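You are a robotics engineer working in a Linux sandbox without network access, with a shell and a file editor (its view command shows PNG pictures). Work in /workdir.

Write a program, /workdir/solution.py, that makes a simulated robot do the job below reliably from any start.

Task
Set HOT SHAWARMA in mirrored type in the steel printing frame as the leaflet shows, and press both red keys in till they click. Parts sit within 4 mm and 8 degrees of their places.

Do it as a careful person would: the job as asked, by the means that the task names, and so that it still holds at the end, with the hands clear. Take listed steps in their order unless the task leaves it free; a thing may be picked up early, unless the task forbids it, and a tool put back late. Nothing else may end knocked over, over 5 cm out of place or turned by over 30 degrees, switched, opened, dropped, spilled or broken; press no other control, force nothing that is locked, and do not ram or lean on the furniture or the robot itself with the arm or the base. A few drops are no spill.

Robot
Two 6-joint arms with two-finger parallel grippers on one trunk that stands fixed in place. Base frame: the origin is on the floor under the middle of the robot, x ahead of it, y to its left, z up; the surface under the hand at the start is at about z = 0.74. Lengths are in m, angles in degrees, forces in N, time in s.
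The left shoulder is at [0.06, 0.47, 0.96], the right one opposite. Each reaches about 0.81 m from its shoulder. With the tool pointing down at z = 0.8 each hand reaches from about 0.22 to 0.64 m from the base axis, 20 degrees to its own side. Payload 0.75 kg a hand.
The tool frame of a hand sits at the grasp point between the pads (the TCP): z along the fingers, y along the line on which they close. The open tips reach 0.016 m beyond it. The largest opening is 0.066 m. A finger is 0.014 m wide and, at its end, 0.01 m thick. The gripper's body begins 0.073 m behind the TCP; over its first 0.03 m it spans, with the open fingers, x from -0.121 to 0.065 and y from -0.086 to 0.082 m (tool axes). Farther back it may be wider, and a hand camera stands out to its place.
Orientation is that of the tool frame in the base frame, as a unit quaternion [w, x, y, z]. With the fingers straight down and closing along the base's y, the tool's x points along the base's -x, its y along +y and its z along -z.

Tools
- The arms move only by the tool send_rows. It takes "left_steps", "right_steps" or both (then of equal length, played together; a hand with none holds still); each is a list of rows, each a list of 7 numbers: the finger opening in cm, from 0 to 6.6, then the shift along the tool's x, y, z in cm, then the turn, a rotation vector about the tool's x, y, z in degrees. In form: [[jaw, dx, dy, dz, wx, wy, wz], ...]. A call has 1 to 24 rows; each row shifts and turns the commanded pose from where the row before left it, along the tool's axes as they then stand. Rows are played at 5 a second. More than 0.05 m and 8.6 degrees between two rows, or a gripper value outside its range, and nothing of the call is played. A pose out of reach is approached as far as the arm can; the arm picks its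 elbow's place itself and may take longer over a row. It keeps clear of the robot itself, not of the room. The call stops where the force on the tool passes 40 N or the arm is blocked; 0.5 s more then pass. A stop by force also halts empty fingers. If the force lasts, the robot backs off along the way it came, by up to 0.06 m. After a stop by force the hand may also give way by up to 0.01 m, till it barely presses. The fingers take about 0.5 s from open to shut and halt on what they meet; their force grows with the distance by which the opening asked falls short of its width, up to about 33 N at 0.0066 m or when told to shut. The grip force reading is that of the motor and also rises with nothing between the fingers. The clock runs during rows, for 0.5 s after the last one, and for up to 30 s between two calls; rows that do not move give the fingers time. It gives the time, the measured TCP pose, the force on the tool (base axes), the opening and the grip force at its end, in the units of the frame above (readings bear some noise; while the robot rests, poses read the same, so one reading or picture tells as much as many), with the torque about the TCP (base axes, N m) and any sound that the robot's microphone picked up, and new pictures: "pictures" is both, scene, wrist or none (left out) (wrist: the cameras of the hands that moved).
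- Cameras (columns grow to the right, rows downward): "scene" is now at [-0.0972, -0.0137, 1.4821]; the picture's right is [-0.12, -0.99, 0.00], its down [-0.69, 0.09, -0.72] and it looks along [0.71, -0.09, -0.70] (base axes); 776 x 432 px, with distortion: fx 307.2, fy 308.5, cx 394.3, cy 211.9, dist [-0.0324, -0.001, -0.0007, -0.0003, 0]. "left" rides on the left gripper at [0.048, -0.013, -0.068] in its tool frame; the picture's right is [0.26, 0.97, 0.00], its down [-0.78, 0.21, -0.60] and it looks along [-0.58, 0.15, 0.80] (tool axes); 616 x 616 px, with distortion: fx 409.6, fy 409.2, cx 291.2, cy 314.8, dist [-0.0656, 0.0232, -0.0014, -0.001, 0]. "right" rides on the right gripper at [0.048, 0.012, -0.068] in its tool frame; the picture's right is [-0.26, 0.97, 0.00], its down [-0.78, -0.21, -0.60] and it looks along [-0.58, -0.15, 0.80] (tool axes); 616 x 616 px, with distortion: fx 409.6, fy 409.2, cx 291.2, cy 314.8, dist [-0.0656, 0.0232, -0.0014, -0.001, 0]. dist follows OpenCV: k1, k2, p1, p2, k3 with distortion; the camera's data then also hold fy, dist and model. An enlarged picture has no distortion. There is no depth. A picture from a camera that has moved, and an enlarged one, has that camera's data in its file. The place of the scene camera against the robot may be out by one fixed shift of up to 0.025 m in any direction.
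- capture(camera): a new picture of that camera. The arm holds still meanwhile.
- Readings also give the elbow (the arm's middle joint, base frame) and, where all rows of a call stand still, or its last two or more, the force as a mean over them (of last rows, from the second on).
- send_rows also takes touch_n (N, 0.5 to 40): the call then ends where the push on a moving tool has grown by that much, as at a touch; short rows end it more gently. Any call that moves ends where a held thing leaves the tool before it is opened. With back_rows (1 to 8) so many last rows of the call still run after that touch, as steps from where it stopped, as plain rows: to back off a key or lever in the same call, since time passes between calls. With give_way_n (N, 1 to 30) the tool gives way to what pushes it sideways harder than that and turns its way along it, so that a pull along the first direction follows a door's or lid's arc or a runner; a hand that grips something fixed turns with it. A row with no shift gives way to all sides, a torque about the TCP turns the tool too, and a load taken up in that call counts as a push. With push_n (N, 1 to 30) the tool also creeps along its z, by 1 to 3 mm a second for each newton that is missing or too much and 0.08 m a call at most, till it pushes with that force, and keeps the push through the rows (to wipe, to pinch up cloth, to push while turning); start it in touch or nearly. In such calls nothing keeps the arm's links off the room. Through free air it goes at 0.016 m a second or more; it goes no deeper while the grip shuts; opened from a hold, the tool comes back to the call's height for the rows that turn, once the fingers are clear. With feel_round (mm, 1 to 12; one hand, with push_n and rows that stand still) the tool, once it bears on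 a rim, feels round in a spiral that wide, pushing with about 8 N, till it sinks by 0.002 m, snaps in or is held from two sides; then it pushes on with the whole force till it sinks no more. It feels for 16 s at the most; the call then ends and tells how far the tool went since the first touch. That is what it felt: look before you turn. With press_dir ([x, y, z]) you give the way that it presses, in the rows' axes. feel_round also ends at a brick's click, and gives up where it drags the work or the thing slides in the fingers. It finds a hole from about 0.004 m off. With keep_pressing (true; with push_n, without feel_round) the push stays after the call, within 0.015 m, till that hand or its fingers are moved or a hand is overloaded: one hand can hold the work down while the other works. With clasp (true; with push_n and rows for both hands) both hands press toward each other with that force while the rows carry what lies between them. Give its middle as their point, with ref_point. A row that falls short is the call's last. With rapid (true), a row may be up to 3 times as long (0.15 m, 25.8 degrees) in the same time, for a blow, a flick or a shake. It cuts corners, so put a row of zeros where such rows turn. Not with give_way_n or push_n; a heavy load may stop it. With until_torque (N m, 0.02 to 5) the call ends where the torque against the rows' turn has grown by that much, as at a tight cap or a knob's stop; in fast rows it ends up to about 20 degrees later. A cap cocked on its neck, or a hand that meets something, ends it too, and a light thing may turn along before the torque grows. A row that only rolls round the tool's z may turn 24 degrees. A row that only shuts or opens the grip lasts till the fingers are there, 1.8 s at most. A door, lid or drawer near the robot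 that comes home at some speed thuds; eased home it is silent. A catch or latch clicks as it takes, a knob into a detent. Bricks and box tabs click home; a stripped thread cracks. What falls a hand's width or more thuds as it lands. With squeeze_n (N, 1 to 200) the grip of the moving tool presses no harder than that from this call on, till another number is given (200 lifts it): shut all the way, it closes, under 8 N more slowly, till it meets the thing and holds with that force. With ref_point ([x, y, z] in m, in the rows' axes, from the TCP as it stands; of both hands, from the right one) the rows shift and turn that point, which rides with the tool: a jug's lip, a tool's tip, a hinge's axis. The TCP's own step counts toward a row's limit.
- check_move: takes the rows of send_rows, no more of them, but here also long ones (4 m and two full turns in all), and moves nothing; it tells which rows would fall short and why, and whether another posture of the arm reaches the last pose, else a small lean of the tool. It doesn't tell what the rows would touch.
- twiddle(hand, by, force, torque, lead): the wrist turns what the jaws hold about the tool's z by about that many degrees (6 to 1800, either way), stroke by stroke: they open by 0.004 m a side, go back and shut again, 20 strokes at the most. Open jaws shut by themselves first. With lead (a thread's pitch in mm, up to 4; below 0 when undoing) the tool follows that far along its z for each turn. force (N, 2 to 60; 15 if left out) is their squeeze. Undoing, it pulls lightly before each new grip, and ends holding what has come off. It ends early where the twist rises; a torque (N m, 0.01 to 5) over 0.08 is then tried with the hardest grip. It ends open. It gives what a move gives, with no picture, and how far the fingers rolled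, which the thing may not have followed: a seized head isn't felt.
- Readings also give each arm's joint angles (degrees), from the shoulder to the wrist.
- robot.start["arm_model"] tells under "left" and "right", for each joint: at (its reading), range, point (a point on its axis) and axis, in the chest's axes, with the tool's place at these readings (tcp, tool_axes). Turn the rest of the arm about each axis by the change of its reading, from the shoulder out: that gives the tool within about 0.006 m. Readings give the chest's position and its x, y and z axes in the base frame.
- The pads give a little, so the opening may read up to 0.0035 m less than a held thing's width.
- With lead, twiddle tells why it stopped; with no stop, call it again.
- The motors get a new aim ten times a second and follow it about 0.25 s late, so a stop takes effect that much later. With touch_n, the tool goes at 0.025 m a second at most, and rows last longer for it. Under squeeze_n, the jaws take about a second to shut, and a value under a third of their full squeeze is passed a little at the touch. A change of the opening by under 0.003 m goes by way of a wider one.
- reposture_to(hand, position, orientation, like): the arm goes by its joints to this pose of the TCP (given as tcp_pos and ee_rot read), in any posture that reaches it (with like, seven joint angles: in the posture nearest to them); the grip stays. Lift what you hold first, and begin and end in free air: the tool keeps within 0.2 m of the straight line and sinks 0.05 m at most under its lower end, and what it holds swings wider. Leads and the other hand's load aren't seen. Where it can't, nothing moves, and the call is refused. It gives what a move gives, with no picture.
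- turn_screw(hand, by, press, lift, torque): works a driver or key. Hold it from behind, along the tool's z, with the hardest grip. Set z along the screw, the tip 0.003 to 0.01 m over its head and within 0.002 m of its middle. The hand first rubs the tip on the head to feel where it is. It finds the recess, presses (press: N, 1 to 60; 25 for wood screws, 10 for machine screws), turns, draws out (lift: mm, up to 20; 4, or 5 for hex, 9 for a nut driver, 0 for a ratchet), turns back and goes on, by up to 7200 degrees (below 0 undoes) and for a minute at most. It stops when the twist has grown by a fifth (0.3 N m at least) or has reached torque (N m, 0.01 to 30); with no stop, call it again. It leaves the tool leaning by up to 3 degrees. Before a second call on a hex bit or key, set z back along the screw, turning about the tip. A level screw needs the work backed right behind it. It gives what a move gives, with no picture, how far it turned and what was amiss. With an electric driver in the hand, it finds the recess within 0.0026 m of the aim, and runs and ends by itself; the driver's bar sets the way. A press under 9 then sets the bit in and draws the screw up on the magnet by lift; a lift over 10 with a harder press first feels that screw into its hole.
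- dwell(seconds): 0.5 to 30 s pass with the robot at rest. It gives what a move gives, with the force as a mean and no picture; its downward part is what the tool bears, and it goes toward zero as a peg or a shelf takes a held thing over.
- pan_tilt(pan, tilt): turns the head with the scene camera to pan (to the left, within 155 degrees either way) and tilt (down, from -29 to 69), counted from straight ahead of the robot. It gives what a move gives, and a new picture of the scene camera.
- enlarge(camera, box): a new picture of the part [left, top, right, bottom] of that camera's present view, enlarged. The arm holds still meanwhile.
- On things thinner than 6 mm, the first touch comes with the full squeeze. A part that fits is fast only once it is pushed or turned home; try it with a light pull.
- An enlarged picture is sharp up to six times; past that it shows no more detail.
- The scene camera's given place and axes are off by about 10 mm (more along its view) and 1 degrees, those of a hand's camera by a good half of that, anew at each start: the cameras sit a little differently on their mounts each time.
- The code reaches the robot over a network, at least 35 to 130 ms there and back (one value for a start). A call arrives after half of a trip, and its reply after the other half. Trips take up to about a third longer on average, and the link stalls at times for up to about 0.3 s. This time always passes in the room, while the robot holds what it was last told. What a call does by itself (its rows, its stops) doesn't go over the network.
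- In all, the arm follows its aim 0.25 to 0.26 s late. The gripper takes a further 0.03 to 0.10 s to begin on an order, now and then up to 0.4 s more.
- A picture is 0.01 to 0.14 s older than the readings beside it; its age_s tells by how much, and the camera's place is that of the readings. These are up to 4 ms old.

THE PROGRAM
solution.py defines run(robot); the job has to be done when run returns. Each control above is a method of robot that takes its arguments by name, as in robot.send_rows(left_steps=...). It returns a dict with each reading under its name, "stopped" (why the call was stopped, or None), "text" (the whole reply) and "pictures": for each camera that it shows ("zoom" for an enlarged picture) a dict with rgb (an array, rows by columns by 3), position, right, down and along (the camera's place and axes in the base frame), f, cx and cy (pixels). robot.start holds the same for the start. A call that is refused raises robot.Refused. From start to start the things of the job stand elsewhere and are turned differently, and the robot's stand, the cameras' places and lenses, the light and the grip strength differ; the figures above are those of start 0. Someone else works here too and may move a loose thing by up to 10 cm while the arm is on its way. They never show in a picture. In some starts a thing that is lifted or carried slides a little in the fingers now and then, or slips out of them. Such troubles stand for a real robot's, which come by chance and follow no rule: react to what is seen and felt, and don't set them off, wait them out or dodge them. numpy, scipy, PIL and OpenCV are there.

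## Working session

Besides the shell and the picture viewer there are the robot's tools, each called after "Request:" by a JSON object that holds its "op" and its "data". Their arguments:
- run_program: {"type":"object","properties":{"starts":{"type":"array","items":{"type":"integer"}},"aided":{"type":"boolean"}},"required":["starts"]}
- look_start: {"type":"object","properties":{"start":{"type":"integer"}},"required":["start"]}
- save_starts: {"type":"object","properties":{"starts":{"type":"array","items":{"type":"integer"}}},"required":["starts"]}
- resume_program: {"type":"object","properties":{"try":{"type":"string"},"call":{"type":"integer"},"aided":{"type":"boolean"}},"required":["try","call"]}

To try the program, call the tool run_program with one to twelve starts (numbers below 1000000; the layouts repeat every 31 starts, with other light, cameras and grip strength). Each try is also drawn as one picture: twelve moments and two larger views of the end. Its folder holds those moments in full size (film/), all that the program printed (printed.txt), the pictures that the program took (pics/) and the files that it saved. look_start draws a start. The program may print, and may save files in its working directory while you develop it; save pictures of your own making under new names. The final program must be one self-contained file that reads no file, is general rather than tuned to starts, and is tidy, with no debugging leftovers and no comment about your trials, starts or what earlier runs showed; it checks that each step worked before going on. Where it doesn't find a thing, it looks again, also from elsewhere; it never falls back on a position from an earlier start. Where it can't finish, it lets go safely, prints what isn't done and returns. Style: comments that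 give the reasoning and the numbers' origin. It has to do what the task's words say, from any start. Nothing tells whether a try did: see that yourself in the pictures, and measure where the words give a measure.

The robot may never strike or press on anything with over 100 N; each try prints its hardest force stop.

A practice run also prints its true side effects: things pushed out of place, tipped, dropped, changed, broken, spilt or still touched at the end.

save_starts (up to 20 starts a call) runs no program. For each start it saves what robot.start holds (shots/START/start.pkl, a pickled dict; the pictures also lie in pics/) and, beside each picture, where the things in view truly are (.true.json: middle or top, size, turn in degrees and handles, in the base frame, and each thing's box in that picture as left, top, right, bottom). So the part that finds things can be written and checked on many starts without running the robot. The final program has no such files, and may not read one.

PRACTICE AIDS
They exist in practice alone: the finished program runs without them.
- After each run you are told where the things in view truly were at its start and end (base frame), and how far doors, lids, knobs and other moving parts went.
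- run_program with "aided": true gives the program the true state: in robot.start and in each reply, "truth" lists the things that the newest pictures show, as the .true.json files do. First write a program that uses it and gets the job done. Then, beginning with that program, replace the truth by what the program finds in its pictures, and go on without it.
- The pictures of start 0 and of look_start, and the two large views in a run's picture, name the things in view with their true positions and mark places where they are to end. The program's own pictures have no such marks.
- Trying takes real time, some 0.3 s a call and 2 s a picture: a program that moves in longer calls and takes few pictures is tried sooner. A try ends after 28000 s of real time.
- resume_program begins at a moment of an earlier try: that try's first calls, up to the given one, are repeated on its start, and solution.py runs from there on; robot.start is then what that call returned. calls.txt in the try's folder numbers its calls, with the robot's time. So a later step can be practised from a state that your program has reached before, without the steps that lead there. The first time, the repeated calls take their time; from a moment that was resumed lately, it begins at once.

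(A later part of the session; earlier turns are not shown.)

```bash
cd /workdir && ls -la . src dev && cat dev/mk.sh && cat src/a_geom.py src/b_model.py
```

```text
.:
total 88
drwxr-xr-x  8 agent agent  4096 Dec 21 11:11 .
drwxr-xr-x 22 root  root   4096 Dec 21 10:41 ..
drwxr-xr-x  2 agent agent  4096 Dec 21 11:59 dev
-rw-r--r--  1 agent agent   831 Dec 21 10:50 lay.py
drwxr-xr-x  2 agent agent  4096 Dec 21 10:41 pics
drwxr-xr-x 20 agent agent  4096 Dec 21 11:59 runs
drwxr-xr-x 18 agent agent  4096 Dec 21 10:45 shots
-rw-r--r--  1 agent agent 50027 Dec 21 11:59 solution.py
drwxr-xr-x  2 agent agent  4096 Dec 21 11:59 src
drwxr-xr-x  3 agent agent  4096 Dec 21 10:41 start0

dev:
total 5620
drwxr-xr-x 2 agent agent    4096 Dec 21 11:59 .
drwxr-xr-x 8 agent agent    4096 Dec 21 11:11 ..
-rw-r--r-- 1 agent agent  285346 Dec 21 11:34 ba1.pkl
-rw-r--r-- 1 agent agent  312935 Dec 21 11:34 ba11.pkl
-rw-r--r-- 1 agent agent  194491 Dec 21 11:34 ba13.pkl
-rw-r--r-- 1 agent agent  272234 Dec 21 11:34 ba9.pkl
-rw-r--r-- 1 agent agent    2327 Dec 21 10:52 base0.py
-rw-r--r-- 1 agent agent  303518 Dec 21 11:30 cal1.pkl
-rw-r--r-- 1 agent agent  308418 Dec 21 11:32 cal11.pkl
-rw-r--r-- 1 agent agent  248843 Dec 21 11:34 cal13.pkl
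-rw-r--r-- 1 agent agent  287242 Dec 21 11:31 cal9.pkl
-rw-r--r-- 1 agent agent    4390 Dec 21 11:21 fm.pkl
-rw-r--r-- 1 agent agent    2635 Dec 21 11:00 fr.pkl
-rw-r--r-- 1 agent agent    2153 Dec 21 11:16 fs.pkl
-rw-r--r-- 1 agent agent 3368301 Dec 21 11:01 gl.pkl
-rw-r--r-- 1 agent agent    1036 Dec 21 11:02 k0.py
-rw-r--r-- 1 agent agent     864 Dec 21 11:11 lib.py
-rwxr-xr-x 1 agent agent     182 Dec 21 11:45 mk.sh
-rw-r--r-- 1 agent agent     534 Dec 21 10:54 mont.py
-rw-r--r-- 1 agent agent     692 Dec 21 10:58 t1.py
-rw-r--r-- 1 agent agent     700 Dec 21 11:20 t10.py
-rw-r--r-- 1 agent agent     360 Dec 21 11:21 t11.py
-rw-r--r-- 1 agent agent    1228 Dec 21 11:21 t12.py
-rw-r--r-- 1 agent agent    2895 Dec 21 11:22 t13.py
-rw-r--r-- 1 agent agent    3638 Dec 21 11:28 t14.py
-rw-r--r-- 1 agent agent    1642 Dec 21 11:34 t15.py
-rw-r--r-- 1 agent agent    2486 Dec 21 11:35 t16.py
-rw-r--r-- 1 agent agent    1364 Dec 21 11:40 t17.py
-rw-r--r-- 1 agent agent    1961 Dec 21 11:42 t18.py
-rw-r--r-- 1 agent agent    1209 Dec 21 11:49 t19.py
-rw-r--r-- 1 agent agent    3916 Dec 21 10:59 t2.py
-rw-r--r-- 1 agent agent     743 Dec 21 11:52 t20.py
-rw-r--r-- 1 agent agent    1069 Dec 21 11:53 t21.py
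-rw-r--r-- 1 agent agent    1788 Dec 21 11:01 t3.py
-rw-r--r-- 1 agent agent     773 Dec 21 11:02 t4.py
-rw-r--r-- 1 agent agent     544 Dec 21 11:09 t5.py
-rw-r--r-- 1 agent agent     276 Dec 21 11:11 t6.py
-rw-r--r-- 1 agent agent     920 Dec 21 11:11 t7.py
-rw-r--r-- 1 agent agent     889 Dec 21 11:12 t8.py
-rw-r--r-- 1 agent agent    1117 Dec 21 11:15 t9.py
-rw-r--r-- 1 agent agent    2274 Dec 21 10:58 v0.py
-rw-r--r-- 1 agent agent    1127 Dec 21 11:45 x1.py
-rw-r--r-- 1 agent agent     917 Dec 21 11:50 x2.py
-rw-r--r-- 1 agent agent    1005 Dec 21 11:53 x3.py
-rw-r--r-- 1 agent agent    2706 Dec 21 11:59 x4.py

src:
total 72
drwxr-xr-x 2 agent agent  4096 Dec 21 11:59 .
drwxr-xr-x 8 agent agent  4096 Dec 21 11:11 ..
-rw-r--r-- 1 agent agent  1819 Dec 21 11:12 a_geom.py
-rw-r--r-- 1 agent agent  7759 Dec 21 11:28 b_model.py
-rw-r--r-- 1 agent agent  8696 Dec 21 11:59 c_view.py
-rw-r--r-- 1 agent agent  8522 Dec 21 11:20 d_search.py
-rw-r--r-- 1 agent agent 10931 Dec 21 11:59 e_arm.py
-rw-r--r-- 1 agent agent  5487 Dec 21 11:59 f_calibrate.py
-rw-r--r-- 1 agent agent  4107 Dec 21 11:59 g_space.py
#!/bin/bash
# builds solution.py from src, plus an optional experiment file
cd /workdir; cat src/*.py $1 > solution.py; python3 -c "import ast;ast.parse(open('solution.py').read())"
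import functools
import itertools

import cv2
import numpy as np
from scipy.ndimage import map_coordinates
from scipy.spatial.transform import Rotation

MM = 0.001
DEG = np.pi / 180
UP = np.array([0.0, 0.0, 1.0])


# ----------------------------------------------------------------------------
# Rigid motions. A pose is a 4x4 matrix; a twist is (shift, rotation vector).
# ----------------------------------------------------------------------------

def pose(rotation=None, position=(0, 0, 0)):
    T = np.eye(4)
    if rotation is not None:
        T[:3, :3] = rotation
    T[:3, 3] = position
    return T


def inv(T):
    return pose(T[:3, :3].T, -T[:3, :3].T @ T[:3, 3])


def apply(T, points):
    return np.asarray(points) @ T[:3, :3].T + T[:3, 3]


def turn(vector):
    return cv2.Rodrigues(np.array(vector, float))[0]


def turn_of(rotation):
    return Rotation.from_matrix(rotation).as_rotvec()


def from_twist(twist):
    return pose(turn(twist[3:]), twist[:3])


def twist_of(T):
    return np.r_[T[:3, 3], turn_of(T[:3, :3])]


def shift(x=0.0, y=0.0, z=0.0):
    return pose(None, (x, y, z))


def spin(x=0.0, y=0.0, z=0.0):
    return pose(turn((x, y, z)))


def yaw_of(T):
    return np.arctan2(T[1, 0], T[0, 0])


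def wrap(angle, period=2 * np.pi):
    return (angle + period / 2) % period - period / 2


def adjoint(T):
    """Carries a twist from T's own axes into those that T is given in."""
    R = T[:3, :3]
    return np.block([[R, np.cross(T[:3, 3], R, axisb=0, axisc=0)], [np.zeros((3, 3)), R]])


def spread(shifts, turns):
    """Covariance of a twist from its standard deviations in mm and degrees."""
    return np.diag(np.r_[np.ones(3) * shifts * MM, np.ones(3) * turns * DEG] ** 2)


def box_corners(low, high):
    return np.array(list(itertools.product(*zip(low, high))), float)


# ----------------------------------------------------------------------------
# The parts, as measured in enlarged pictures. Each has its origin in the middle
# of its underside, x along the line of type and y towards the letter's head.
# ----------------------------------------------------------------------------

TABLE = 0.74
DEPTH = 30 * MM          # every block and key, across the line
SHOULDER = 21 * MM       # height of the wooden body
FACE = 23 * MM           # height of the raised letter
FRAME_HALF = np.array([103.2, 53.2]) * MM
BED_HALF = np.array([89.2, 39.2]) * MM
RIM = 18 * MM
BED = 6 * MM
NOTCH_HALF = np.array([97.2, 8.6]) * MM
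LINE_Y = 23.6 * MM       # half the bar, 0.6 mm of play, half a block
MARK_X, MARK_HALF = -96.3 * MM, np.array([4.0, 11.0]) * MM   # red marks at the key end


def both_sides(half):
    return half + [(-x, y) for x, y in half[::-1]]


def both_ends(half):
    return half + [(-x, -y) for x, y in half]


def spit_outline():
    """A 53 mm rod with seven slices of meat, 5 mm apart, that grow towards +x."""
    top = [(-26.3, 0.8)]
    for i in range(7):
        x, y = -13.75 + 5 * i, 4 + 4 * i / 3
        top += [(x - 1.65, 0.8), (x - 1.65, y), (x + 1.65, y), (x + 1.65, 0.8)]
    top.append((26.3, 0.8))
    return top + [(x, -y) for x, y in top[::-1]]


# Width in mm, then the outline of the mirrored letter and those of its holes.
# N and E are spare type: they are known only so as not to be taken for others.
TYPE = {
    "H": (18, both_sides([(4.4, 1.7), (4.4, 13), (7.8, 13), (7.8, -13), (4.4, -13), (4.4, -1.7)])),
    "O": (19, both_sides([(4.5, 13), (8.3, 9.2), (8.3, -9.2), (4.5, -13)]),
          both_sides([(3.1, 9.6), (4.9, 7.8), (4.9, -7.8), (3.1, -9.6)])),
    "T": (15, both_sides([(6.3, 13), (6.3, 9.6), (1.7, 9.6), (1.7, -13)])),
    "S": (16, both_ends([(-6.8, 5.5), (-6.8, 9.1), (-2.9, 13), (2.9, 13), (6.8, 9.1), (6.8, 2.1),
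                         (3, -1.7), (-1.5, -1.7), (-3.4, -3.6), (-3.4, -7.7), (-1.5, -9.6),
                         (1.5, -9.6), (3.4, -7.7), (3.4, -5.5)])),
    "A": (20, both_sides([(2.9, 13), (8.5, -13), (5.1, -13), (3.7, -6.8)]),
          [(0, 8.6), (2.9, -3.5), (-2.9, -3.5)]),
    "W": (27, both_sides([(1.8, 8.3), (5.1, -5.8), (8.4, 13), (12, 13), (7.4, -13), (3, -13), (0.1, -0.2)])),
    "R": (17, [(7.3, 13), (7.3, -13), (3.9, -13), (3.9, -1.8), (1, -1.8), (-3.5, -13), (-7.3, -13),
               (-3.1, -1.8), (-7.3, 2.1), (-7.3, 9.2), (-3.5, 13)],
          [(3.9, 9.6), (3.9, 1.6), (-2.1, 1.6), (-3.9, 3.4), (-3.9, 7.8), (-2.1, 9.6)]),
    "M": (24, both_sides([(0.1, -2.2), (6.2, 13), (10.8, 13), (10.8, -13), (7.4, -13), (7.4, 5.8), (1.6, -7.4)])),
    "N": (21, both_ends([(-9.3, 13), (-5.9, 13), (-5.9, -6.2), (5.6, 13), (9.3, 13)])),
    "E": (14, [(-5.8, 13), (5.8, 13), (5.8, 9.6), (-2.4, 9.6), (-2.4, 1.7), (4, 1.7), (4, -1.7),
               (-2.4, -1.7), (-2.4, -9.6), (5.8, -9.6), (5.8, -13), (-5.8, -13)]),
    "spit": (55, spit_outline()),
}
SIZE = {name: np.array([spec[0] * MM, DEPTH, SHOULDER]) for name, spec in TYPE.items()}
SIZE.update(key=np.array([14, 30, 20]) * MM, bar=np.array([193, 16, 12]) * MM,
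            frame=np.r_[2 * FRAME_HALF, RIM])
SAME_BOTH_WAYS = {"H", "O", "S", "N", "key", "bar"}


def corners(name, margin=0.0):
    w, d, h = SIZE[name]
    top = FACE if name in TYPE else h
    return box_corners((-w / 2 - margin, -d / 2 - margin, 0), (w / 2 + margin, d / 2 + margin, top + margin))


class Edges:
    """Sample points on the edges that a part shows to a camera. Across each, in the
    direction `out`, one colour channel of the picture is expected to fall."""

    def __init__(self, gap):
        self.gap, self.rows = gap, []

    def add(self, a, b, out, channel):
        a, b = np.array(a, float), np.array(b, float)
        length = np.linalg.norm(b - a)
        count = int(round(length / self.gap))
        for t in (np.arange(count) + 1) / (count + 1):
            self.rows.append(np.r_[a + t * (b - a), (b - a) / length, out, CHANNELS.index(channel)])

    def add_box(self, size, eye, outline, crease=None, foot=True):
        """A box's outline against the background, and the creases round its top."""
        half, middle = size / 2, size[2] / 2 * UP
        axes = np.eye(3)
        for i, j in ((0, 1), (0, 2), (1, 2)):
            for si, sj in itertools.product((-1, 1), repeat=2):
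                ni, nj, along = si * axes[i], sj * axes[j], axes[3 - i - j] * half
                centre = middle + (ni + nj) * half
                seen_i, seen_j = (eye - centre) @ ni > 0, (eye - centre) @ nj > 0
                if seen_i != seen_j and (foot or nj[2] >= 0):
                    self.add(centre - along, centre + along, nj if seen_i else ni, outline)
                elif seen_i and seen_j and nj[2] > 0 and crease:
                    self.add(centre - along, centre + along, ni, crease)

    def array(self):
        return np.array(self.rows).reshape(-1, 10)


def part_edges(name, eye):
    """Edges of a part seen from `eye` (in the part's axes)."""
    if name == "frame":
        return frame_edges(eye)
    edges = Edges(4 * MM if name == "bar" else 1.6 * MM)
    edges.add_box(SIZE[name], eye, {"key": "red", "bar": "yellow"}.get(name, "wood"),
                  "bright" if name in TYPE else None)
    for k, outline in enumerate(TYPE[name][1:] if name in TYPE and eye[2] > FACE else ()):
        points = np.array(outline, float) * MM
        clockwise = cv2.contourArea(np.float32(outline), True) < 0
        for a, b in zip(points, np.roll(points, -1, axis=0)):
            into_ink = np.array([b[1] - a[1], a[0] - b[0], 0]) * (1 if clockwise == (k == 0) else -1)
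            into_ink /= np.linalg.norm(into_ink)
            # The letter's flanks are dark too, so a flank that faces the eye ends at its foot.
            z = SHOULDER if (eye[:2] - a) @ into_ink[:2] < 0 else FACE
            edges.add((*a, z), (*b, z), into_ink, "ink")
    return edges.array()


def frame_edges(eye):
    edges = Edges(3.5 * MM)
    bevel = 0.3 * MM    # the rounded edges show this far inside the sharp ones
    edges.add_box(SIZE["frame"] - bevel * np.array([2, 2, 0]), eye, "steel")
    (a, b), (an, bn) = BED_HALF + bevel, NOTCH_HALF + bevel
    for s in (-1, 1):
        # An inner wall is dark, and makes an edge where enough of it is in view.
        if b - s * eye[1] > 0.12 * eye[2]:
            edges.add((-a, s * b, RIM), (a, s * b, RIM), (0, -s, 0), "bright")
        if a - s * eye[0] > 0.12 * eye[2]:
            for t in (-1, 1):
                edges.add((s * a, t * bn, RIM), (s * a, t * b, RIM), (-s, 0, 0), "bright")
    edges.gap = 2 * MM
    ring = np.array([(1, 1), (1, -1), (-1, -1), (-1, 1), (1, 1)])
    for y in (-LINE_Y, LINE_Y):
        for p, q in zip(ring, ring[1:]):
            edges.add((*(p * MARK_HALF + (MARK_X, y)), RIM), (*(q * MARK_HALF + (MARK_X, y)), RIM),
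                      (*(p + q) / 2, 0), "red")
    return edges.array()



# A finger tapers to an edge 10 mm wide and 1.4 mm thick, 16 mm beyond the TCP.
TIP = 16 * MM


def finger_outline(side, opening, back):
    """A finger's outline as the hand's camera sees it, to `back` behind the tip (tool's axes)."""
    tip = np.array([(5, 1.75, 16), (5, 0.3, 16), (-5, 0.3, 16)]) * MM
    points = np.vstack([tip[0] + back * np.array([0.25, 0.32, -1]), tip, tip[2] + back * np.array([-0.294, 0.073, -1])])
    return (points + (0, opening / 2, 0)) * (1, side, 1)


def finger_edges(opening):
    edges = Edges(1.2 * MM)
    for side in (-1, 1):
        a, b, c, d, e = finger_outline(side, opening, 20 * MM)
        for p, q, inward in ((a, b, (-1, -side, -0.5)), (c, d, (0, side, -1)), (d, e, (1, side, 0))):
            edges.add(p, q, inward, "bright")
    return edges.array()
```

```bash
cd /workdir && cat src/c_view.py
```

```text
# ----------------------------------------------------------------------------
# Pictures
# ----------------------------------------------------------------------------

# Logarithms of colour ratios change little with shade. Beside each channel is
# the least fall per pixel that counts as an edge, some three times the grain.
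CHANNELS = ["wood", "ink", "red", "yellow", "steel", "bright"]
MIX = np.array([[1, -0.5, -0.5], [1.5, 0, -1], [1, -1, 0], [0.5, 0.5, -1], [0.5, -1, 0.5], [0.33, 0.33, 0.33]])
LEAST_FALL = np.array([0.035, 0.04, 0.06, 0.04, 0.012, 0.04])


class View:
    """One picture, its lens, and where its camera stood (`T`, in the world)."""

    def __init__(self, picture):
        self.rgb = picture["rgb"]
        self.size = np.array(self.rgb.shape[1::-1])
        self.f = np.array([picture["f"], picture.get("fy", picture["f"])])
        self.centre = np.array([picture["cx"], picture["cy"]])
        self.dist = np.array(picture.get("dist", np.zeros(5)))
        axes = np.array([picture["right"], picture["down"], picture["along"]]).T
        self.T = self.given = pose(Rotation.from_matrix(axes).as_matrix(), picture["position"])
        self.hidden = np.zeros(self.rgb.shape[:2], np.uint8)
        # The offset of 12 grey levels keeps the grain of dark places from blowing up.
        self.smooth = cv2.GaussianBlur(np.float32(self.rgb), (0, 0), 0.7) + 12
        r, g, b = cv2.split(np.log(self.smooth))
        # The table is the greenest large thing in view, and serves as the white balance.
        green = (g - r - np.abs(g - b - 0.2) / 2)[::4, ::4]
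        low, high = np.percentile(green, (75, 95))
        r, g, b = (c - np.median(c[::4, ::4][(green >= low) & (green <= high)]) for c in (r, g, b))
        # Against it, (red/green, green/blue) is about (0.2, -0.15) for grey things,
        # (0.45, 0.2) for wood, (1.1, 0) for red and (0.3, 0.5 or more) for yellow.
        rg, gb = r - g, g - b
        self.table = (rg - 0.4 * gb < 0.14) & (rg < 0.16) & (np.abs(gb) < 0.2) & (rg > -0.2)
        self.red = (rg > 0.65) & (gb < 0.3) & (gb > -0.35)
        self.yellow = (gb > 0.3 + 0.9 * np.maximum(rg - 0.25, 0)) & (rg < 0.55) & (rg > 0.05)
        self.wood = (rg + gb > 0.35) & ~self.red & ~self.yellow
        self.white = (np.abs(rg - 0.2) < 0.15) & (np.abs(gb + 0.1) < 0.2) & (g > 0.35)
        self.light = np.exp(r) + np.exp(g) / 2

    def project(self, points):
        """Pixels of points given in the camera's axes."""
        p = points[..., :2] / np.maximum(points[..., 2:], 1e-3)
        x, y = p[..., 0], p[..., 1]
        r2 = np.minimum(x * x + y * y, 2.5)    # the lens formula folds back far outside the picture
        k1, k2, p1, p2 = self.dist[:4]
        k = 1 + k1 * r2 + k2 * r2 * r2
        return self.centre + self.f * np.stack([x * k + 2 * p1 * x * y + p2 * (r2 + 2 * x * x),
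                                                y * k + 2 * p2 * x * y + p1 * (r2 + 2 * y * y)], -1)

    def pixels(self, points):
        return self.project(apply(inv(self.T), points))

    def inside(self, pixels, border=3):
        return np.all((pixels >= border) & (pixels <= self.size - 1 - border), -1)

    def cover(self, mask, points, border=3):
        """Paints the convex body with these corners (camera's axes) into the mask."""
        hull = cv2.convexHull(np.int32(np.clip(self.project(points), -5000, 5000)))
        cv2.fillConvexPoly(mask, hull, 1)
        if border:
            cv2.polylines(mask, [hull], True, 1, 2 * border)
        return mask

    def plan(self, image, grid, z, outside=0.0):
        """The image as it would look from straight above, for things at height z."""
        pixels = np.float32(self.pixels(grid.points(z)))
        return cv2.remap(np.float32(image), pixels[..., 0], pixels[..., 1], cv2.INTER_LINEAR,
                         borderValue=(outside,) * 3)


class Grid:
    """A patch of the table in cells; columns run along x and rows along y."""

    def __init__(self, low, high, cell):
        self.low, self.cell = np.array(low[:2], float), cell
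        self.xs, self.ys = (np.arange(low[i], high[i], cell) for i in (0, 1))

    def points(self, z):
        x, y = np.meshgrid(self.xs, self.ys)
        return np.stack([x, y, np.full_like(x, z)], -1)

    def cells(self, points):
        return (np.asarray(points)[..., :2] - self.low) / self.cell


def seek_edges(view, T, edges, reach, hidden):
    """Looks up to `reach` pixels to either side of each edge sample for the steepest fall.
    Gives the points in view, the normals, the pixels found and whether each is a true edge."""
    at = view.project(apply(T, edges[:, :3]))
    ok = view.inside(at) & (apply(T, edges[:, :3])[:, 2] > 0.015)
    ok[ok] = hidden[np.int32(at[ok, 1]), np.int32(at[ok, 0])] == 0
    edges, at = edges[ok], at[ok]
    along, out = (view.project(apply(T, edges[:, :3] + 1e-4 * edges[:, k:k + 3])) - at for k in (3, 6))
    normal = along[:, ::-1] * (-1, 1) / (np.linalg.norm(along, axis=1, keepdims=True) + 1e-12)
    normal *= np.where((normal * out).sum(1) < 0, -1, 1)[:, None]
    steps = np.arange(-reach - 1, reach + 1.01, 0.5)
    line = at[:, None] + normal[:, None] * steps[:, None]
    channel = np.int32(edges[:, 9])
    colours = np.stack([map_coordinates(view.smooth[..., c], (line[..., 1], line[..., 0]), order=1, mode="nearest")
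                        for c in range(3)], -1)
    profile = (np.log(colours) * MIX[channel][:, None]).sum(-1)
    fall = profile[:, :-2] - profile[:, 2:]
    cell = np.int32(np.clip(line[:, 1:-1], 0, view.size - 1))
    fall[hidden[cell[..., 1], cell[..., 0]] > 0] = 0
    # Of two like edges the nearer is the likelier one.
    rows = np.arange(len(at))
    best = (fall * (1 - 0.5 * (steps[1:-1] / (reach + 1)) ** 2)).argmax(1)
    sharp = fall[rows, best] > LEAST_FALL[channel]
    # Logarithms shift an edge towards its dark side, so its place is taken from the plain
    # colours: the middle of their change within 1.5 pixels.
    near = np.clip(best[:, None] + np.arange(-3, 4), 0, fall.shape[1] - 1)
    change = (colours[:, :-2] - colours[:, 2:])[rows[:, None], near]
    change = (change * change[:, 3:4]).sum(-1)
    change = np.maximum(change - 0.5 * change.max(1, keepdims=True), 0) + 1e-9
    offset = (steps[near + 1] * change).sum(1) / change.sum(1)
    return edges[:, :3], normal, at + normal * offset[:, None], sharp


class Fit:
    """A model laid over a picture. T is its pose in the camera's axes; `free` is the pose that
    the picture alone favours, and `weight` the inverse covariance of a twist of that;
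    `share` of the `count` edge samples in view lie on an edge."""

    def __init__(self, view, edges_from, T, prior, reach, hidden=None, flaw=0.15 * MM):
        hidden = view.hidden if hidden is None else hidden
        first, stiffness = T, np.linalg.inv(prior)
        reaches = [reach * 0.6 ** k for k in range(12) if reach * 0.6 ** k > 3]
        for reach in reaches[:1] + reaches + [3, 3]:
            edges = edges_from(inv(T)[:3, 3])
            points, normal, found, sharp = seek_edges(view, T, edges, reach, hidden)
            self.count = len(points)
            if sharp.sum() < 8:
                self.weight, pull, self.share = np.zeros((6, 6)), np.zeros(6), 0.0
                break
            for _ in range(3):
                seen = apply(T, points)
                at = view.project(seen)
                miss = ((found - at) * normal).sum(1)
                slope = np.stack([((view.project(apply(T, points + 1e-5 * axis)) - at) * normal).sum(1)
                                  for axis in np.eye(3)], 1) / 1e-5
                J = np.c_[slope, np.cross(points, slope)]
                noise = np.hypot(0.4, flaw * view.f[0] / seen[:, 2])
                scale = np.maximum(noise, reach / 4)
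                # Neighbouring samples err alike, so together they count as some 40 at the most.
                w = sharp / (1 + (miss / scale) ** 2) ** 2 / scale ** 2 * min(1.0, 40 / sharp.sum())
                self.weight = J.T @ (J * w[:, None])
                step = np.linalg.solve(self.weight + stiffness, J.T @ (w * miss) - stiffness @ twist_of(inv(first) @ T))
                T = T @ from_twist(step)
                pull = J.T @ (w * miss) - self.weight @ step
            self.share = np.mean(sharp & (np.abs(miss) < 1.8 * noise))
        self.T = T
        self.free = T @ from_twist(np.linalg.solve(self.weight + np.linalg.inv(spread(30, 30)), pull))

    def good(self, share=0.5):
        return self.share >= share and self.share * self.count >= 20


def fit_part(view, name, T, prior, reach, hidden=None):
    return Fit(view, lambda eye: part_edges(name, eye), T, prior, reach, hidden)
```

```bash
cd /workdir && cat src/d_search.py
```

```text
# ----------------------------------------------------------------------------
# Searching a picture for parts
# ----------------------------------------------------------------------------

FACE_CELL = 1.4 * MM    # fine enough for strokes 3.4 mm wide


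class Thing:
    """A part as last seen: its name, its pose in the world and how well it matched."""

    def __init__(self, name, T, score=1.0):
        self.name, self.T, self.score = name, T, score

    @property
    def at(self):
        return self.T[:3, 3]


def on_table(x, y, yaw):
    return shift(x, y, TABLE) @ spin(z=yaw)


def stencil(layers, yaw, cell, radius):
    """Outlines (in m) with their values, turned by yaw, as a small square image."""
    n, fine = int(np.ceil(radius / cell)), 4
    image = np.zeros(((2 * n + 1) * fine,) * 2, np.float32)
    for outline, value in layers:
        cells = (np.array(outline) @ turn(yaw * UP)[:2, :2].T / cell + n + 0.5) * fine - 0.5
        cv2.fillPoly(image, [np.int32(np.round(cells * 16))], value, shift=4)
    return cv2.resize(image, (2 * n + 1,) * 2, interpolation=cv2.INTER_AREA)


def rectangle(half, centre=(0, 0)):
    return np.array([(1, 1), (1, -1), (-1, -1), (-1, 1)]) * half + centre


@functools.cache
def face_stencils(name):
    """The brightness of a block's face and the patch it covers, a column for every 7.5 degrees."""
    half = SIZE[name][:2] / 2
    layers = [(rectangle(2 * half), 0.35), (rectangle(half), 1.0)]
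    layers += [(np.array(outline) * MM, float(k > 0)) for k, outline in enumerate(TYPE[name][1:])]
    yaws = np.arange(0, 180 if name in SAME_BOTH_WAYS else 360, 7.5) * DEG
    radius = np.hypot(*half) + 2 * MM
    masks = np.array([stencil([(rectangle(half + 2 * MM), 1.0)], yaw, FACE_CELL, radius).ravel() for yaw in yaws]).T
    faces = np.array([cv2.GaussianBlur(stencil(layers, yaw, FACE_CELL, radius), (0, 0), 0.6).ravel() for yaw in yaws]).T
    faces = masks * (faces - (faces * masks).sum(0) / masks.sum(0))
    return yaws, faces / np.linalg.norm(faces, axis=0), masks


def correlate(image, kernel):
    return cv2.filter2D(image, -1, kernel, borderType=cv2.BORDER_CONSTANT)


def settle_on_table(view, name, T, slack):
    """Lays a part's edges over a rough find. `slack` allows for the camera's own tilt and height."""
    seen = inv(view.T) @ T
    reach = np.clip(2.5 * MM * view.f[0] / seen[2, 3], 3, 14)
    fit = fit_part(view, name, seen, spread([3, 3, 0], [0, 0, 6]) + slack, reach)
    return Thing(name, view.T @ fit.T, fit.share if fit.good(0) else 0.0)


def find_type(view, low, high, slack):
    """All letter and picture blocks that stand face up between two corners of the table."""
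    grid = Grid(np.subtract(low[:2], 0.035), np.add(high[:2], 0.035), FACE_CELL)
    blur = 0.4 * grid.cell * view.f[0] / max(view.T[2, 3] - TABLE, 0.05)
    light = view.plan(cv2.GaussianBlur(view.light, (0, 0), blur), grid, TABLE + SHOULDER + MM, 1.5)
    woody = cv2.blur(view.plan(view.wood & (view.hidden == 0), grid, TABLE + SHOULDER), (15, 15)) > 0.25
    pad = 25
    rows, cols = np.nonzero(woody[pad:-pad, pad:-pad]) + np.array([[pad], [pad]])
    scores, yaws = np.zeros((2, len(TYPE), *light.shape), np.float32)
    for k, name in enumerate(TYPE):
        turns, faces, masks = face_stencils(name)
        side, area = round(len(faces) ** 0.5), masks.sum(0)
        windows = np.lib.stride_tricks.sliding_window_view(light, (side, side))
        for i in range(0, len(rows), 2000):
            r, c = rows[i:i + 2000], cols[i:i + 2000]
            patches = windows[r - side // 2, c - side // 2].reshape(len(r), -1)
            variance = (patches * patches) @ masks - (patches @ masks) ** 2 / area
            match = patches @ faces / np.sqrt(np.maximum(variance, 0) + 0.01 * area)
            scores[k, r, c], yaws[k, r, c] = match.max(1), turns[match.argmax(1)]
    best = scores.max(0)
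    found = []
    for row, col in np.argwhere((best > 0.5) & (best == cv2.dilate(best, np.ones((15, 15))))):
        for k, name in enumerate(TYPE):
            score = scores[k, row - 3:row + 4, col - 3:col + 4]
            if score.max() > best[row, col] - 0.1:
                i, j = np.add(np.unravel_index(score.argmax(), score.shape), (row - 3, col - 3))
                thing = settle_on_table(view, name, on_table(grid.xs[j], grid.ys[i], yaws[k, i, j]), slack)
                if thing.score > 0.4:
                    thing.score = (thing.score + score.max()) / 2
                    found.append(thing)
    return without_doubles(found)


def without_doubles(things):
    """Two things cannot stand in one place: the better match stays."""
    kept = []
    for thing in sorted(things, key=lambda t: -t.score):
        if not any(overlap(thing, other) for other in kept):
            kept.append(thing)
    return kept


def overlap(a, b):
    def within(one, other):
        centre = apply(inv(other.T) @ one.T, SIZE[one.name][2] / 2 * UP) - SIZE[other.name][2] / 2 * UP
        return np.all(np.abs(centre) < SIZE[other.name] / 2 + 3 * MM)
    return "frame" not in (a.name, b.name) and (within(a, b) or within(b, a))


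def blobs(view, mask, low, high, z):
    """Each patch of the mask between two corners of the table, as seen from above at height z."""
    grid = Grid(low, high, 1 * MM)
    plan = np.uint8(view.plan(mask & (view.hidden == 0), grid, z) > 0.5)
    plan = cv2.morphologyEx(plan, cv2.MORPH_OPEN, np.ones((3, 3)))
    for contour in cv2.findContours(plan, cv2.RETR_EXTERNAL, cv2.CHAIN_APPROX_NONE)[0]:
        yield np.float32(contour[:, 0] * grid.cell + grid.low)


def match_outline(view, name, outline, z, stances):
    """The pose in which a box best casts this outline on the plane at height z, and their overlap."""
    def middle(polygon):
        m = cv2.moments(np.float32(polygon / MM))
        return np.array([m["m10"], m["m01"]]) / max(m["m00"], 1e-6) * MM

    eye, hull = view.T[:3, 3], cv2.convexHull(outline)[:, 0]
    area, centre = cv2.contourArea(outline / MM), middle(hull)
    best = (0.0, None)
    for stance, yaw in itertools.product(stances, np.arange(0, 180, 2 if name == "bar" else 6) * DEG):
        T = on_table(*centre, yaw) @ stance
        rays = apply(T, corners(name)) - eye
        cast = cv2.convexHull(np.float32((eye + rays * (z - eye[2]) / rays[:, 2:])[:, :2]))[:, 0]
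        move = centre - middle(cast)
        common = cv2.intersectConvexConvex(np.float32((cast + move) / MM), np.float32(hull / MM))[0]
        hull_area = cv2.contourArea(hull / MM)
        score = common / (cv2.contourArea(cast / MM) + hull_area - common) * area / hull_area
        if score > best[0]:
            best = (score, shift(*move) @ T)
    return best


def find_plain(view, name, low, high, slack):
    """Keys or the bar, by their colour and outline."""
    z = TABLE + SIZE[name][2] / 2
    top = SIZE[name][0] * SIZE[name][1] / MM ** 2
    found = []
    for outline in blobs(view, view.red if name == "key" else view.yellow, low, high, z):
        if 0.6 * top < cv2.contourArea(outline / MM) < 5 * top:
            score, T = match_outline(view, name, outline, z, [np.eye(4)])
            if score > 0.65:
                thing = settle_on_table(view, name, T, slack)
                if thing.score > 0.5:
                    thing.score = (thing.score + score) / 2
                    found.append(thing)
    return found


def find_frame(view, low, high):
    """A rough pose of the frame: a rectangle that is not table, ringed by table, red at one end."""
    grid = Grid(low, high, 3 * MM)
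    visible = view.hidden == 0
    solid = view.plan(cv2.blur(np.float32((0.5 - view.table) * visible), (3, 3)), grid, TABLE + 0.7 * RIM)
    red = view.plan(cv2.blur(np.float32(view.red & visible), (3, 3)), grid, TABLE + RIM)
    body = [(rectangle(FRAME_HALF + 14 * MM), -1.0), (rectangle(FRAME_HALF), 1.0), (rectangle(BED_HALF), 0.2)]
    marks = [(rectangle(MARK_HALF + 2 * MM, (MARK_X, y)), 1.0) for y in (-LINE_Y, LINE_Y)]
    best = (0.0, None)
    for yaw in np.arange(0, 360, 4) * DEG:
        kernels = [stencil(layers, yaw, grid.cell, 0.14) for layers in (body, marks)]
        shape, marked = (correlate(image, k / np.abs(k).sum()) for image, k in zip((solid, red), kernels))
        score = 2 * shape + np.minimum(marked, 0.4)
        row, col = np.unravel_index(score.argmax(), score.shape)
        if score[row, col] > best[0]:
            best = (score[row, col], on_table(grid.xs[col], grid.ys[row], yaw))
    return Thing("frame", best[1], best[0]) if best[0] > 0.6 else None
```

```bash
cd /workdir && cat src/e_arm.py
```

```text
# ----------------------------------------------------------------------------
# An arm: where it truly is, and how to bring it somewhere in spite of its soft joints
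# ----------------------------------------------------------------------------

DOWN = np.diag([-1.0, 1.0, -1.0])    # the tool's axes with the fingers down, at heading 0
WRIST = 0.2                          # from the wrist's centre to the TCP
STRETCH = 0.601                      # from shoulder to wrist: 5 mm short of a straight elbow
WIDEST = 66 * MM


def hand_pose(position, heading, lean=(0, 0, 0)):
    return pose(turn(lean) @ turn(heading * UP) @ DOWN, position)


def lean_of(T):
    return np.cross(-UP, T[:3, 2]) / np.sinc(np.arccos(np.clip(-T[2, 2], -1, 1)) / np.pi)


def heading_of(T):
    return yaw_of(turn(-lean_of(T)) @ T[:3, :3] @ DOWN)


class Chain:
    """The six joints of an arm, as the robot describes them."""

    def __init__(self, model, chest):
        self.joints = [i for i, axis in enumerate(model["axis"]) if any(axis)]
        self.rest, self.range = (np.array(model[key])[self.joints] * DEG for key in ("at", "range"))
        self.points = apply(chest, np.array(model["point"])[self.joints])
        self.axes = np.array([chest[:3, :3] @ model["axis"][i] / np.linalg.norm(model["axis"][i]) for i in self.joints])
        self.tool = chest @ pose(Rotation.from_matrix(np.transpose(model["tool_axes"])).as_matrix(), model["tcp"])
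        self.shoulder = self.points[1]

    def forward(self, q):
        """The tool's pose, its Jacobian, and gravity's torque on each joint."""
        T, axes, points = np.eye(4), np.zeros((6, 3)), np.zeros((6, 3))
        for j, angle in enumerate(q - self.rest):
            axes[j], points[j] = T[:3, :3] @ self.axes[j], apply(T, self.points[j])
            R = turn(self.axes[j] * angle)
            T = T @ pose(R, self.points[j] - R @ self.points[j])
        T = T @ self.tool
        # Upper arm, forearm and hand are taken as 9 N each, at their middles.
        middles = (points[[1, 2, 4]] + (points[2], points[4], T[:3, 3])) / 2
        levers = (middles - points[:, None]) * (np.array([1, 2, 5]) >= np.arange(6)[:, None])[..., None]
        torque = (axes * np.cross(levers.sum(1), -9 * UP)).sum(1)
        return T, np.c_[np.cross(axes, T[:3, 3] - points), axes].T, torque

    def to_wrist(self, T):
        return T[:3, 3] - WRIST * T[:3, 2] - self.shoulder

    def bearing(self, T):
        """The direction in which the arm points, and the hand's heading against that."""
        x, y, _ = self.to_wrist(T)
        return np.array([np.arctan2(y, x), wrap(heading_of(T) - np.arctan2(y, x))])

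    def inverse(self, T, q=None):
        if q is None:
            q = self.rest.copy()
            q[[0, 5]] += (self.bearing(T) - self.bearing(self.tool)) * np.sign(self.axes[[0, 5], 2])
        for _ in range(15):
            F, J, _ = self.forward(q)
            miss = np.r_[T[:3, 3] - F[:3, 3], turn_of(T[:3, :3] @ F[:3, :3].T)]
            if np.abs(miss).max() < 1e-6:
                break
            q = q + np.clip(np.linalg.solve(J.T @ J + 1e-6 * np.eye(6), J.T @ miss), -0.4, 0.4)
        return q

    def way(self, start, goal, pace):
        """Poses from start to goal, a row apart. The hand turns the way that its wrist can."""
        headings = [self.bearing(T).sum() for T in (start, goal)]
        ends = np.array([np.r_[T[:3, 3], h, lean_of(T)] for T, h in zip((start, goal), headings)])
        change = ends[1] - ends[0]
        count = int(max(np.linalg.norm(change[:3]) / pace, np.linalg.norm(change[3:]) / (7 * DEG))) + 1
        return [hand_pose(p[:3], p[3], p[4:]) for p in np.linspace(*ends, count + 1)[1:]]


class Arm:
    # The unknown errors, by their likely size: the joints' zeros, their bending per N m,
    # the place of the stand, and the camera's seat on the hand (most along its view).
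    DOUBT = np.r_[np.array([1.5, 1.5, 1.5, 3, 3, 3]) * DEG, np.array([0.01, 0.1, 0.15, 0.6, 0.6, 0.01]) * DEG,
                  np.array([6, 6, 3]) * MM, np.array([0.4, 0.4, 0.4]) * DEG,
                  np.array([6, 6, 12]) * MM, np.array([0.6, 0.6, 0.6]) * DEG]
    # Measured lag of each joint behind its aim: droop per N m, and friction, which grows with the load.
    DROOP = 0.12 * DEG
    FRICTION = np.array([0.22, 0.17, 0.15, 0.12, 0.08, 0.22]) * DEG
    FRICTION_PER_NM = np.array([0, 0.066, 0.08, 0, 0, 0]) * DEG
    LEVERS = np.array([0.5, 0.5, 0.35, 0.2, 0.2, 0.05])    # from each joint to the work, roughly

    def __init__(self, robot, side):
        start = robot.start
        self.robot, self.side = robot, side
        self.chain = Chain(start["arm_model"][side], pose(np.transpose(start["chest axes"]), start["chest position"]))
        self.errors = np.zeros(len(self.DOUBT))
        self.lead = np.zeros(6)    # how far each joint's aim is ahead of it, droop aside
        self.opening = WIDEST
        self.note(start)
        self.seat = inv(self.chain.forward(self.q)[0]) @ View(start["pictures"][side]).given

    def note(self, reply):
        """Takes in a reply. The joint readings are rounded, so the tool's pose is used to refine them."""
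        w, x, y, z = reply[self.side + "_ee_rot"]
        q = np.array(reply[self.side + "_joint angles"])[self.chain.joints] * DEG
        T, J, _ = self.chain.forward(q)
        miss = np.r_[reply[self.side + "_tcp_pos"] - T[:3, 3], turn_of(Rotation.from_quat((x, y, z, w)).as_matrix() @ T[:3, :3].T)]
        weighted = J.T @ np.linalg.inv(spread(0.1, 0.07))
        self.q = q + np.linalg.solve(weighted @ J + np.eye(6) / (0.035 * DEG) ** 2, weighted @ miss)
        self.width, self.force = reply[self.side + "_width"], np.array(reply[self.side + "_ft_force"])

    def true(self, q, errors=None):
        """The tool's true pose at these joint readings."""
        errors = self.errors if errors is None else errors
        bent = q + errors[:6] + errors[6:12] * self.chain.forward(q)[2]
        return shift(*self.chain.shoulder) @ from_twist(errors[12:18]) @ shift(*-self.chain.shoulder) @ self.chain.forward(bent)[0]

    @property
    def tool(self):
        return self.true(self.q)

    def mount(self, errors=None):
        """The camera's pose in the tool's axes."""
        return self.seat @ from_twist((self.errors if errors is None else errors)[18:])

    def camera(self, view, errors=None):
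        return self.true(view.q, errors) @ self.mount(errors)

    def joints_for(self, T, q=None):
        """The joint readings at which the tool is truly at T."""
        q = self.q if q is None else q
        for _ in range(3):
            q = self.chain.inverse(self.chain.forward(q)[0] @ inv(self.true(q)) @ T, q)
        return q

    def look(self):
        view = View(self.robot.capture(camera=self.side)["pictures"][self.side])
        view.owner, view.q = self, self.chain.inverse(view.given @ inv(self.seat), self.q)
        view.T = self.camera(view)
        self.hide_fingers(view, inv(self.mount()))
        return view

    def hide_fingers(self, view, tool):
        view.hidden[:] = 0
        for side in (-1, 1):
            view.cover(view.hidden, apply(tool, finger_outline(side, self.width, 0.07)), 4)

    def send(self, rows, **options):
        reply = self.robot.send_rows(**{self.side + "_steps": np.array(rows).tolist()}, **options)
        self.note(reply)
        return reply

    def friction(self, q):
        return self.FRICTION + self.FRICTION_PER_NM * np.abs(self.chain.forward(q)[2])

    def aim(self, q, lead):
        """The commanded pose that holds the joints at q."""
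        return self.chain.forward(q + lead - self.DROOP * self.chain.forward(q)[2])[0]

    def follow(self, poses, touching=False, rest=0, **options):
        """Takes the tool through true poses. Each joint's aim leads it by its friction, the way
        it has to turn; without that a small move would leave some joints stuck and swing the
        hand sideways. In free air a joint that falls short is aimed anew from where it is;
        when `touching`, the shortfall is the push on the work, and is kept in mind."""
        while True:
            q, lead = self.q, np.clip(self.lead, -self.friction(self.q), self.friction(self.q))
            aim, rows, sent = self.aim(self.q, self.lead), [], 0
            for T in poses:
                goal = self.joints_for(T, q)
                ahead = np.where(np.abs(goal - q) * self.LEVERS > 0.25 * MM, np.sign(goal - q) * self.friction(goal), lead)
                step = twist_of(inv(aim) @ self.aim(goal, ahead))
                parts = int(max(np.linalg.norm(step[:3]) / 0.049, np.linalg.norm(step[3:]) / (8.5 * DEG))) + 1
                if len(rows) + parts + rest > 24 and rows:
                    break
                rows += [np.r_[self.opening * 100, turn(-step[3:] * k / parts) @ step[:3] * 100 / parts, step[3:] / DEG / parts]
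                         for k in range(parts)]
                q, lead, aim, sent = goal, ahead, self.aim(goal, ahead), sent + 1
            poses, before = poses[sent:], self.q
            reply = self.send(rows + [np.r_[self.opening * 100, np.zeros(6)]] * (0 if poses else rest), **options)
            self.lead = lead + q - self.q
            if reply["stopped"]:
                self.lead = np.zeros(6)
            elif not touching:
                dragged = (self.q - before) * np.sign(lead) > 0.08 * DEG
                self.lead = np.clip(np.where(dragged, lead, self.lead), -self.friction(q), self.friction(q))
            if reply["stopped"] or not poses:
                return reply

    def go(self, *goals, pace=0.04, **options):
        poses = [self.tool]
        for goal in goals:
            poses += self.chain.way(poses[-1], goal, pace)
        return self.follow(poses[1:], **options)

    def miss(self, goal, point=(0, 0, TIP)):
        return apply(self.tool, point) - apply(goal, point)


class Head:
    """The scene camera. Its errors are a twist: up to 25 mm of shift, 10 mm more, and a degree."""
    DOUBT = np.r_[np.array([15, 15, 20]) * MM, np.array([0.8, 0.8, 0.8]) * DEG]

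    def __init__(self, robot):
        self.robot, self.errors = robot, np.zeros(6)
        # At this tilt the whole table lies in the middle of the picture.
        self.whole = View(robot.pan_tilt(pan=0, tilt=52)["pictures"]["scene"])

    def camera(self, view, errors=None):
        return view.given @ from_twist(self.errors if errors is None else errors)

    def look(self, low, high):
        """An enlarged picture of the table between two corners."""
        self.whole.T = self.camera(self.whole)
        pixels = np.clip(self.whole.pixels(box_corners((*low, TABLE), (*high, TABLE + FACE))), 0, self.whole.size - 1)
        box = [int(v) for v in (*pixels.min(0), *pixels.max(0))]
        view = View(self.robot.enlarge(camera="scene", box=box)["pictures"]["zoom"])
        view.owner, view.T = self, self.camera(view)
        return view
```

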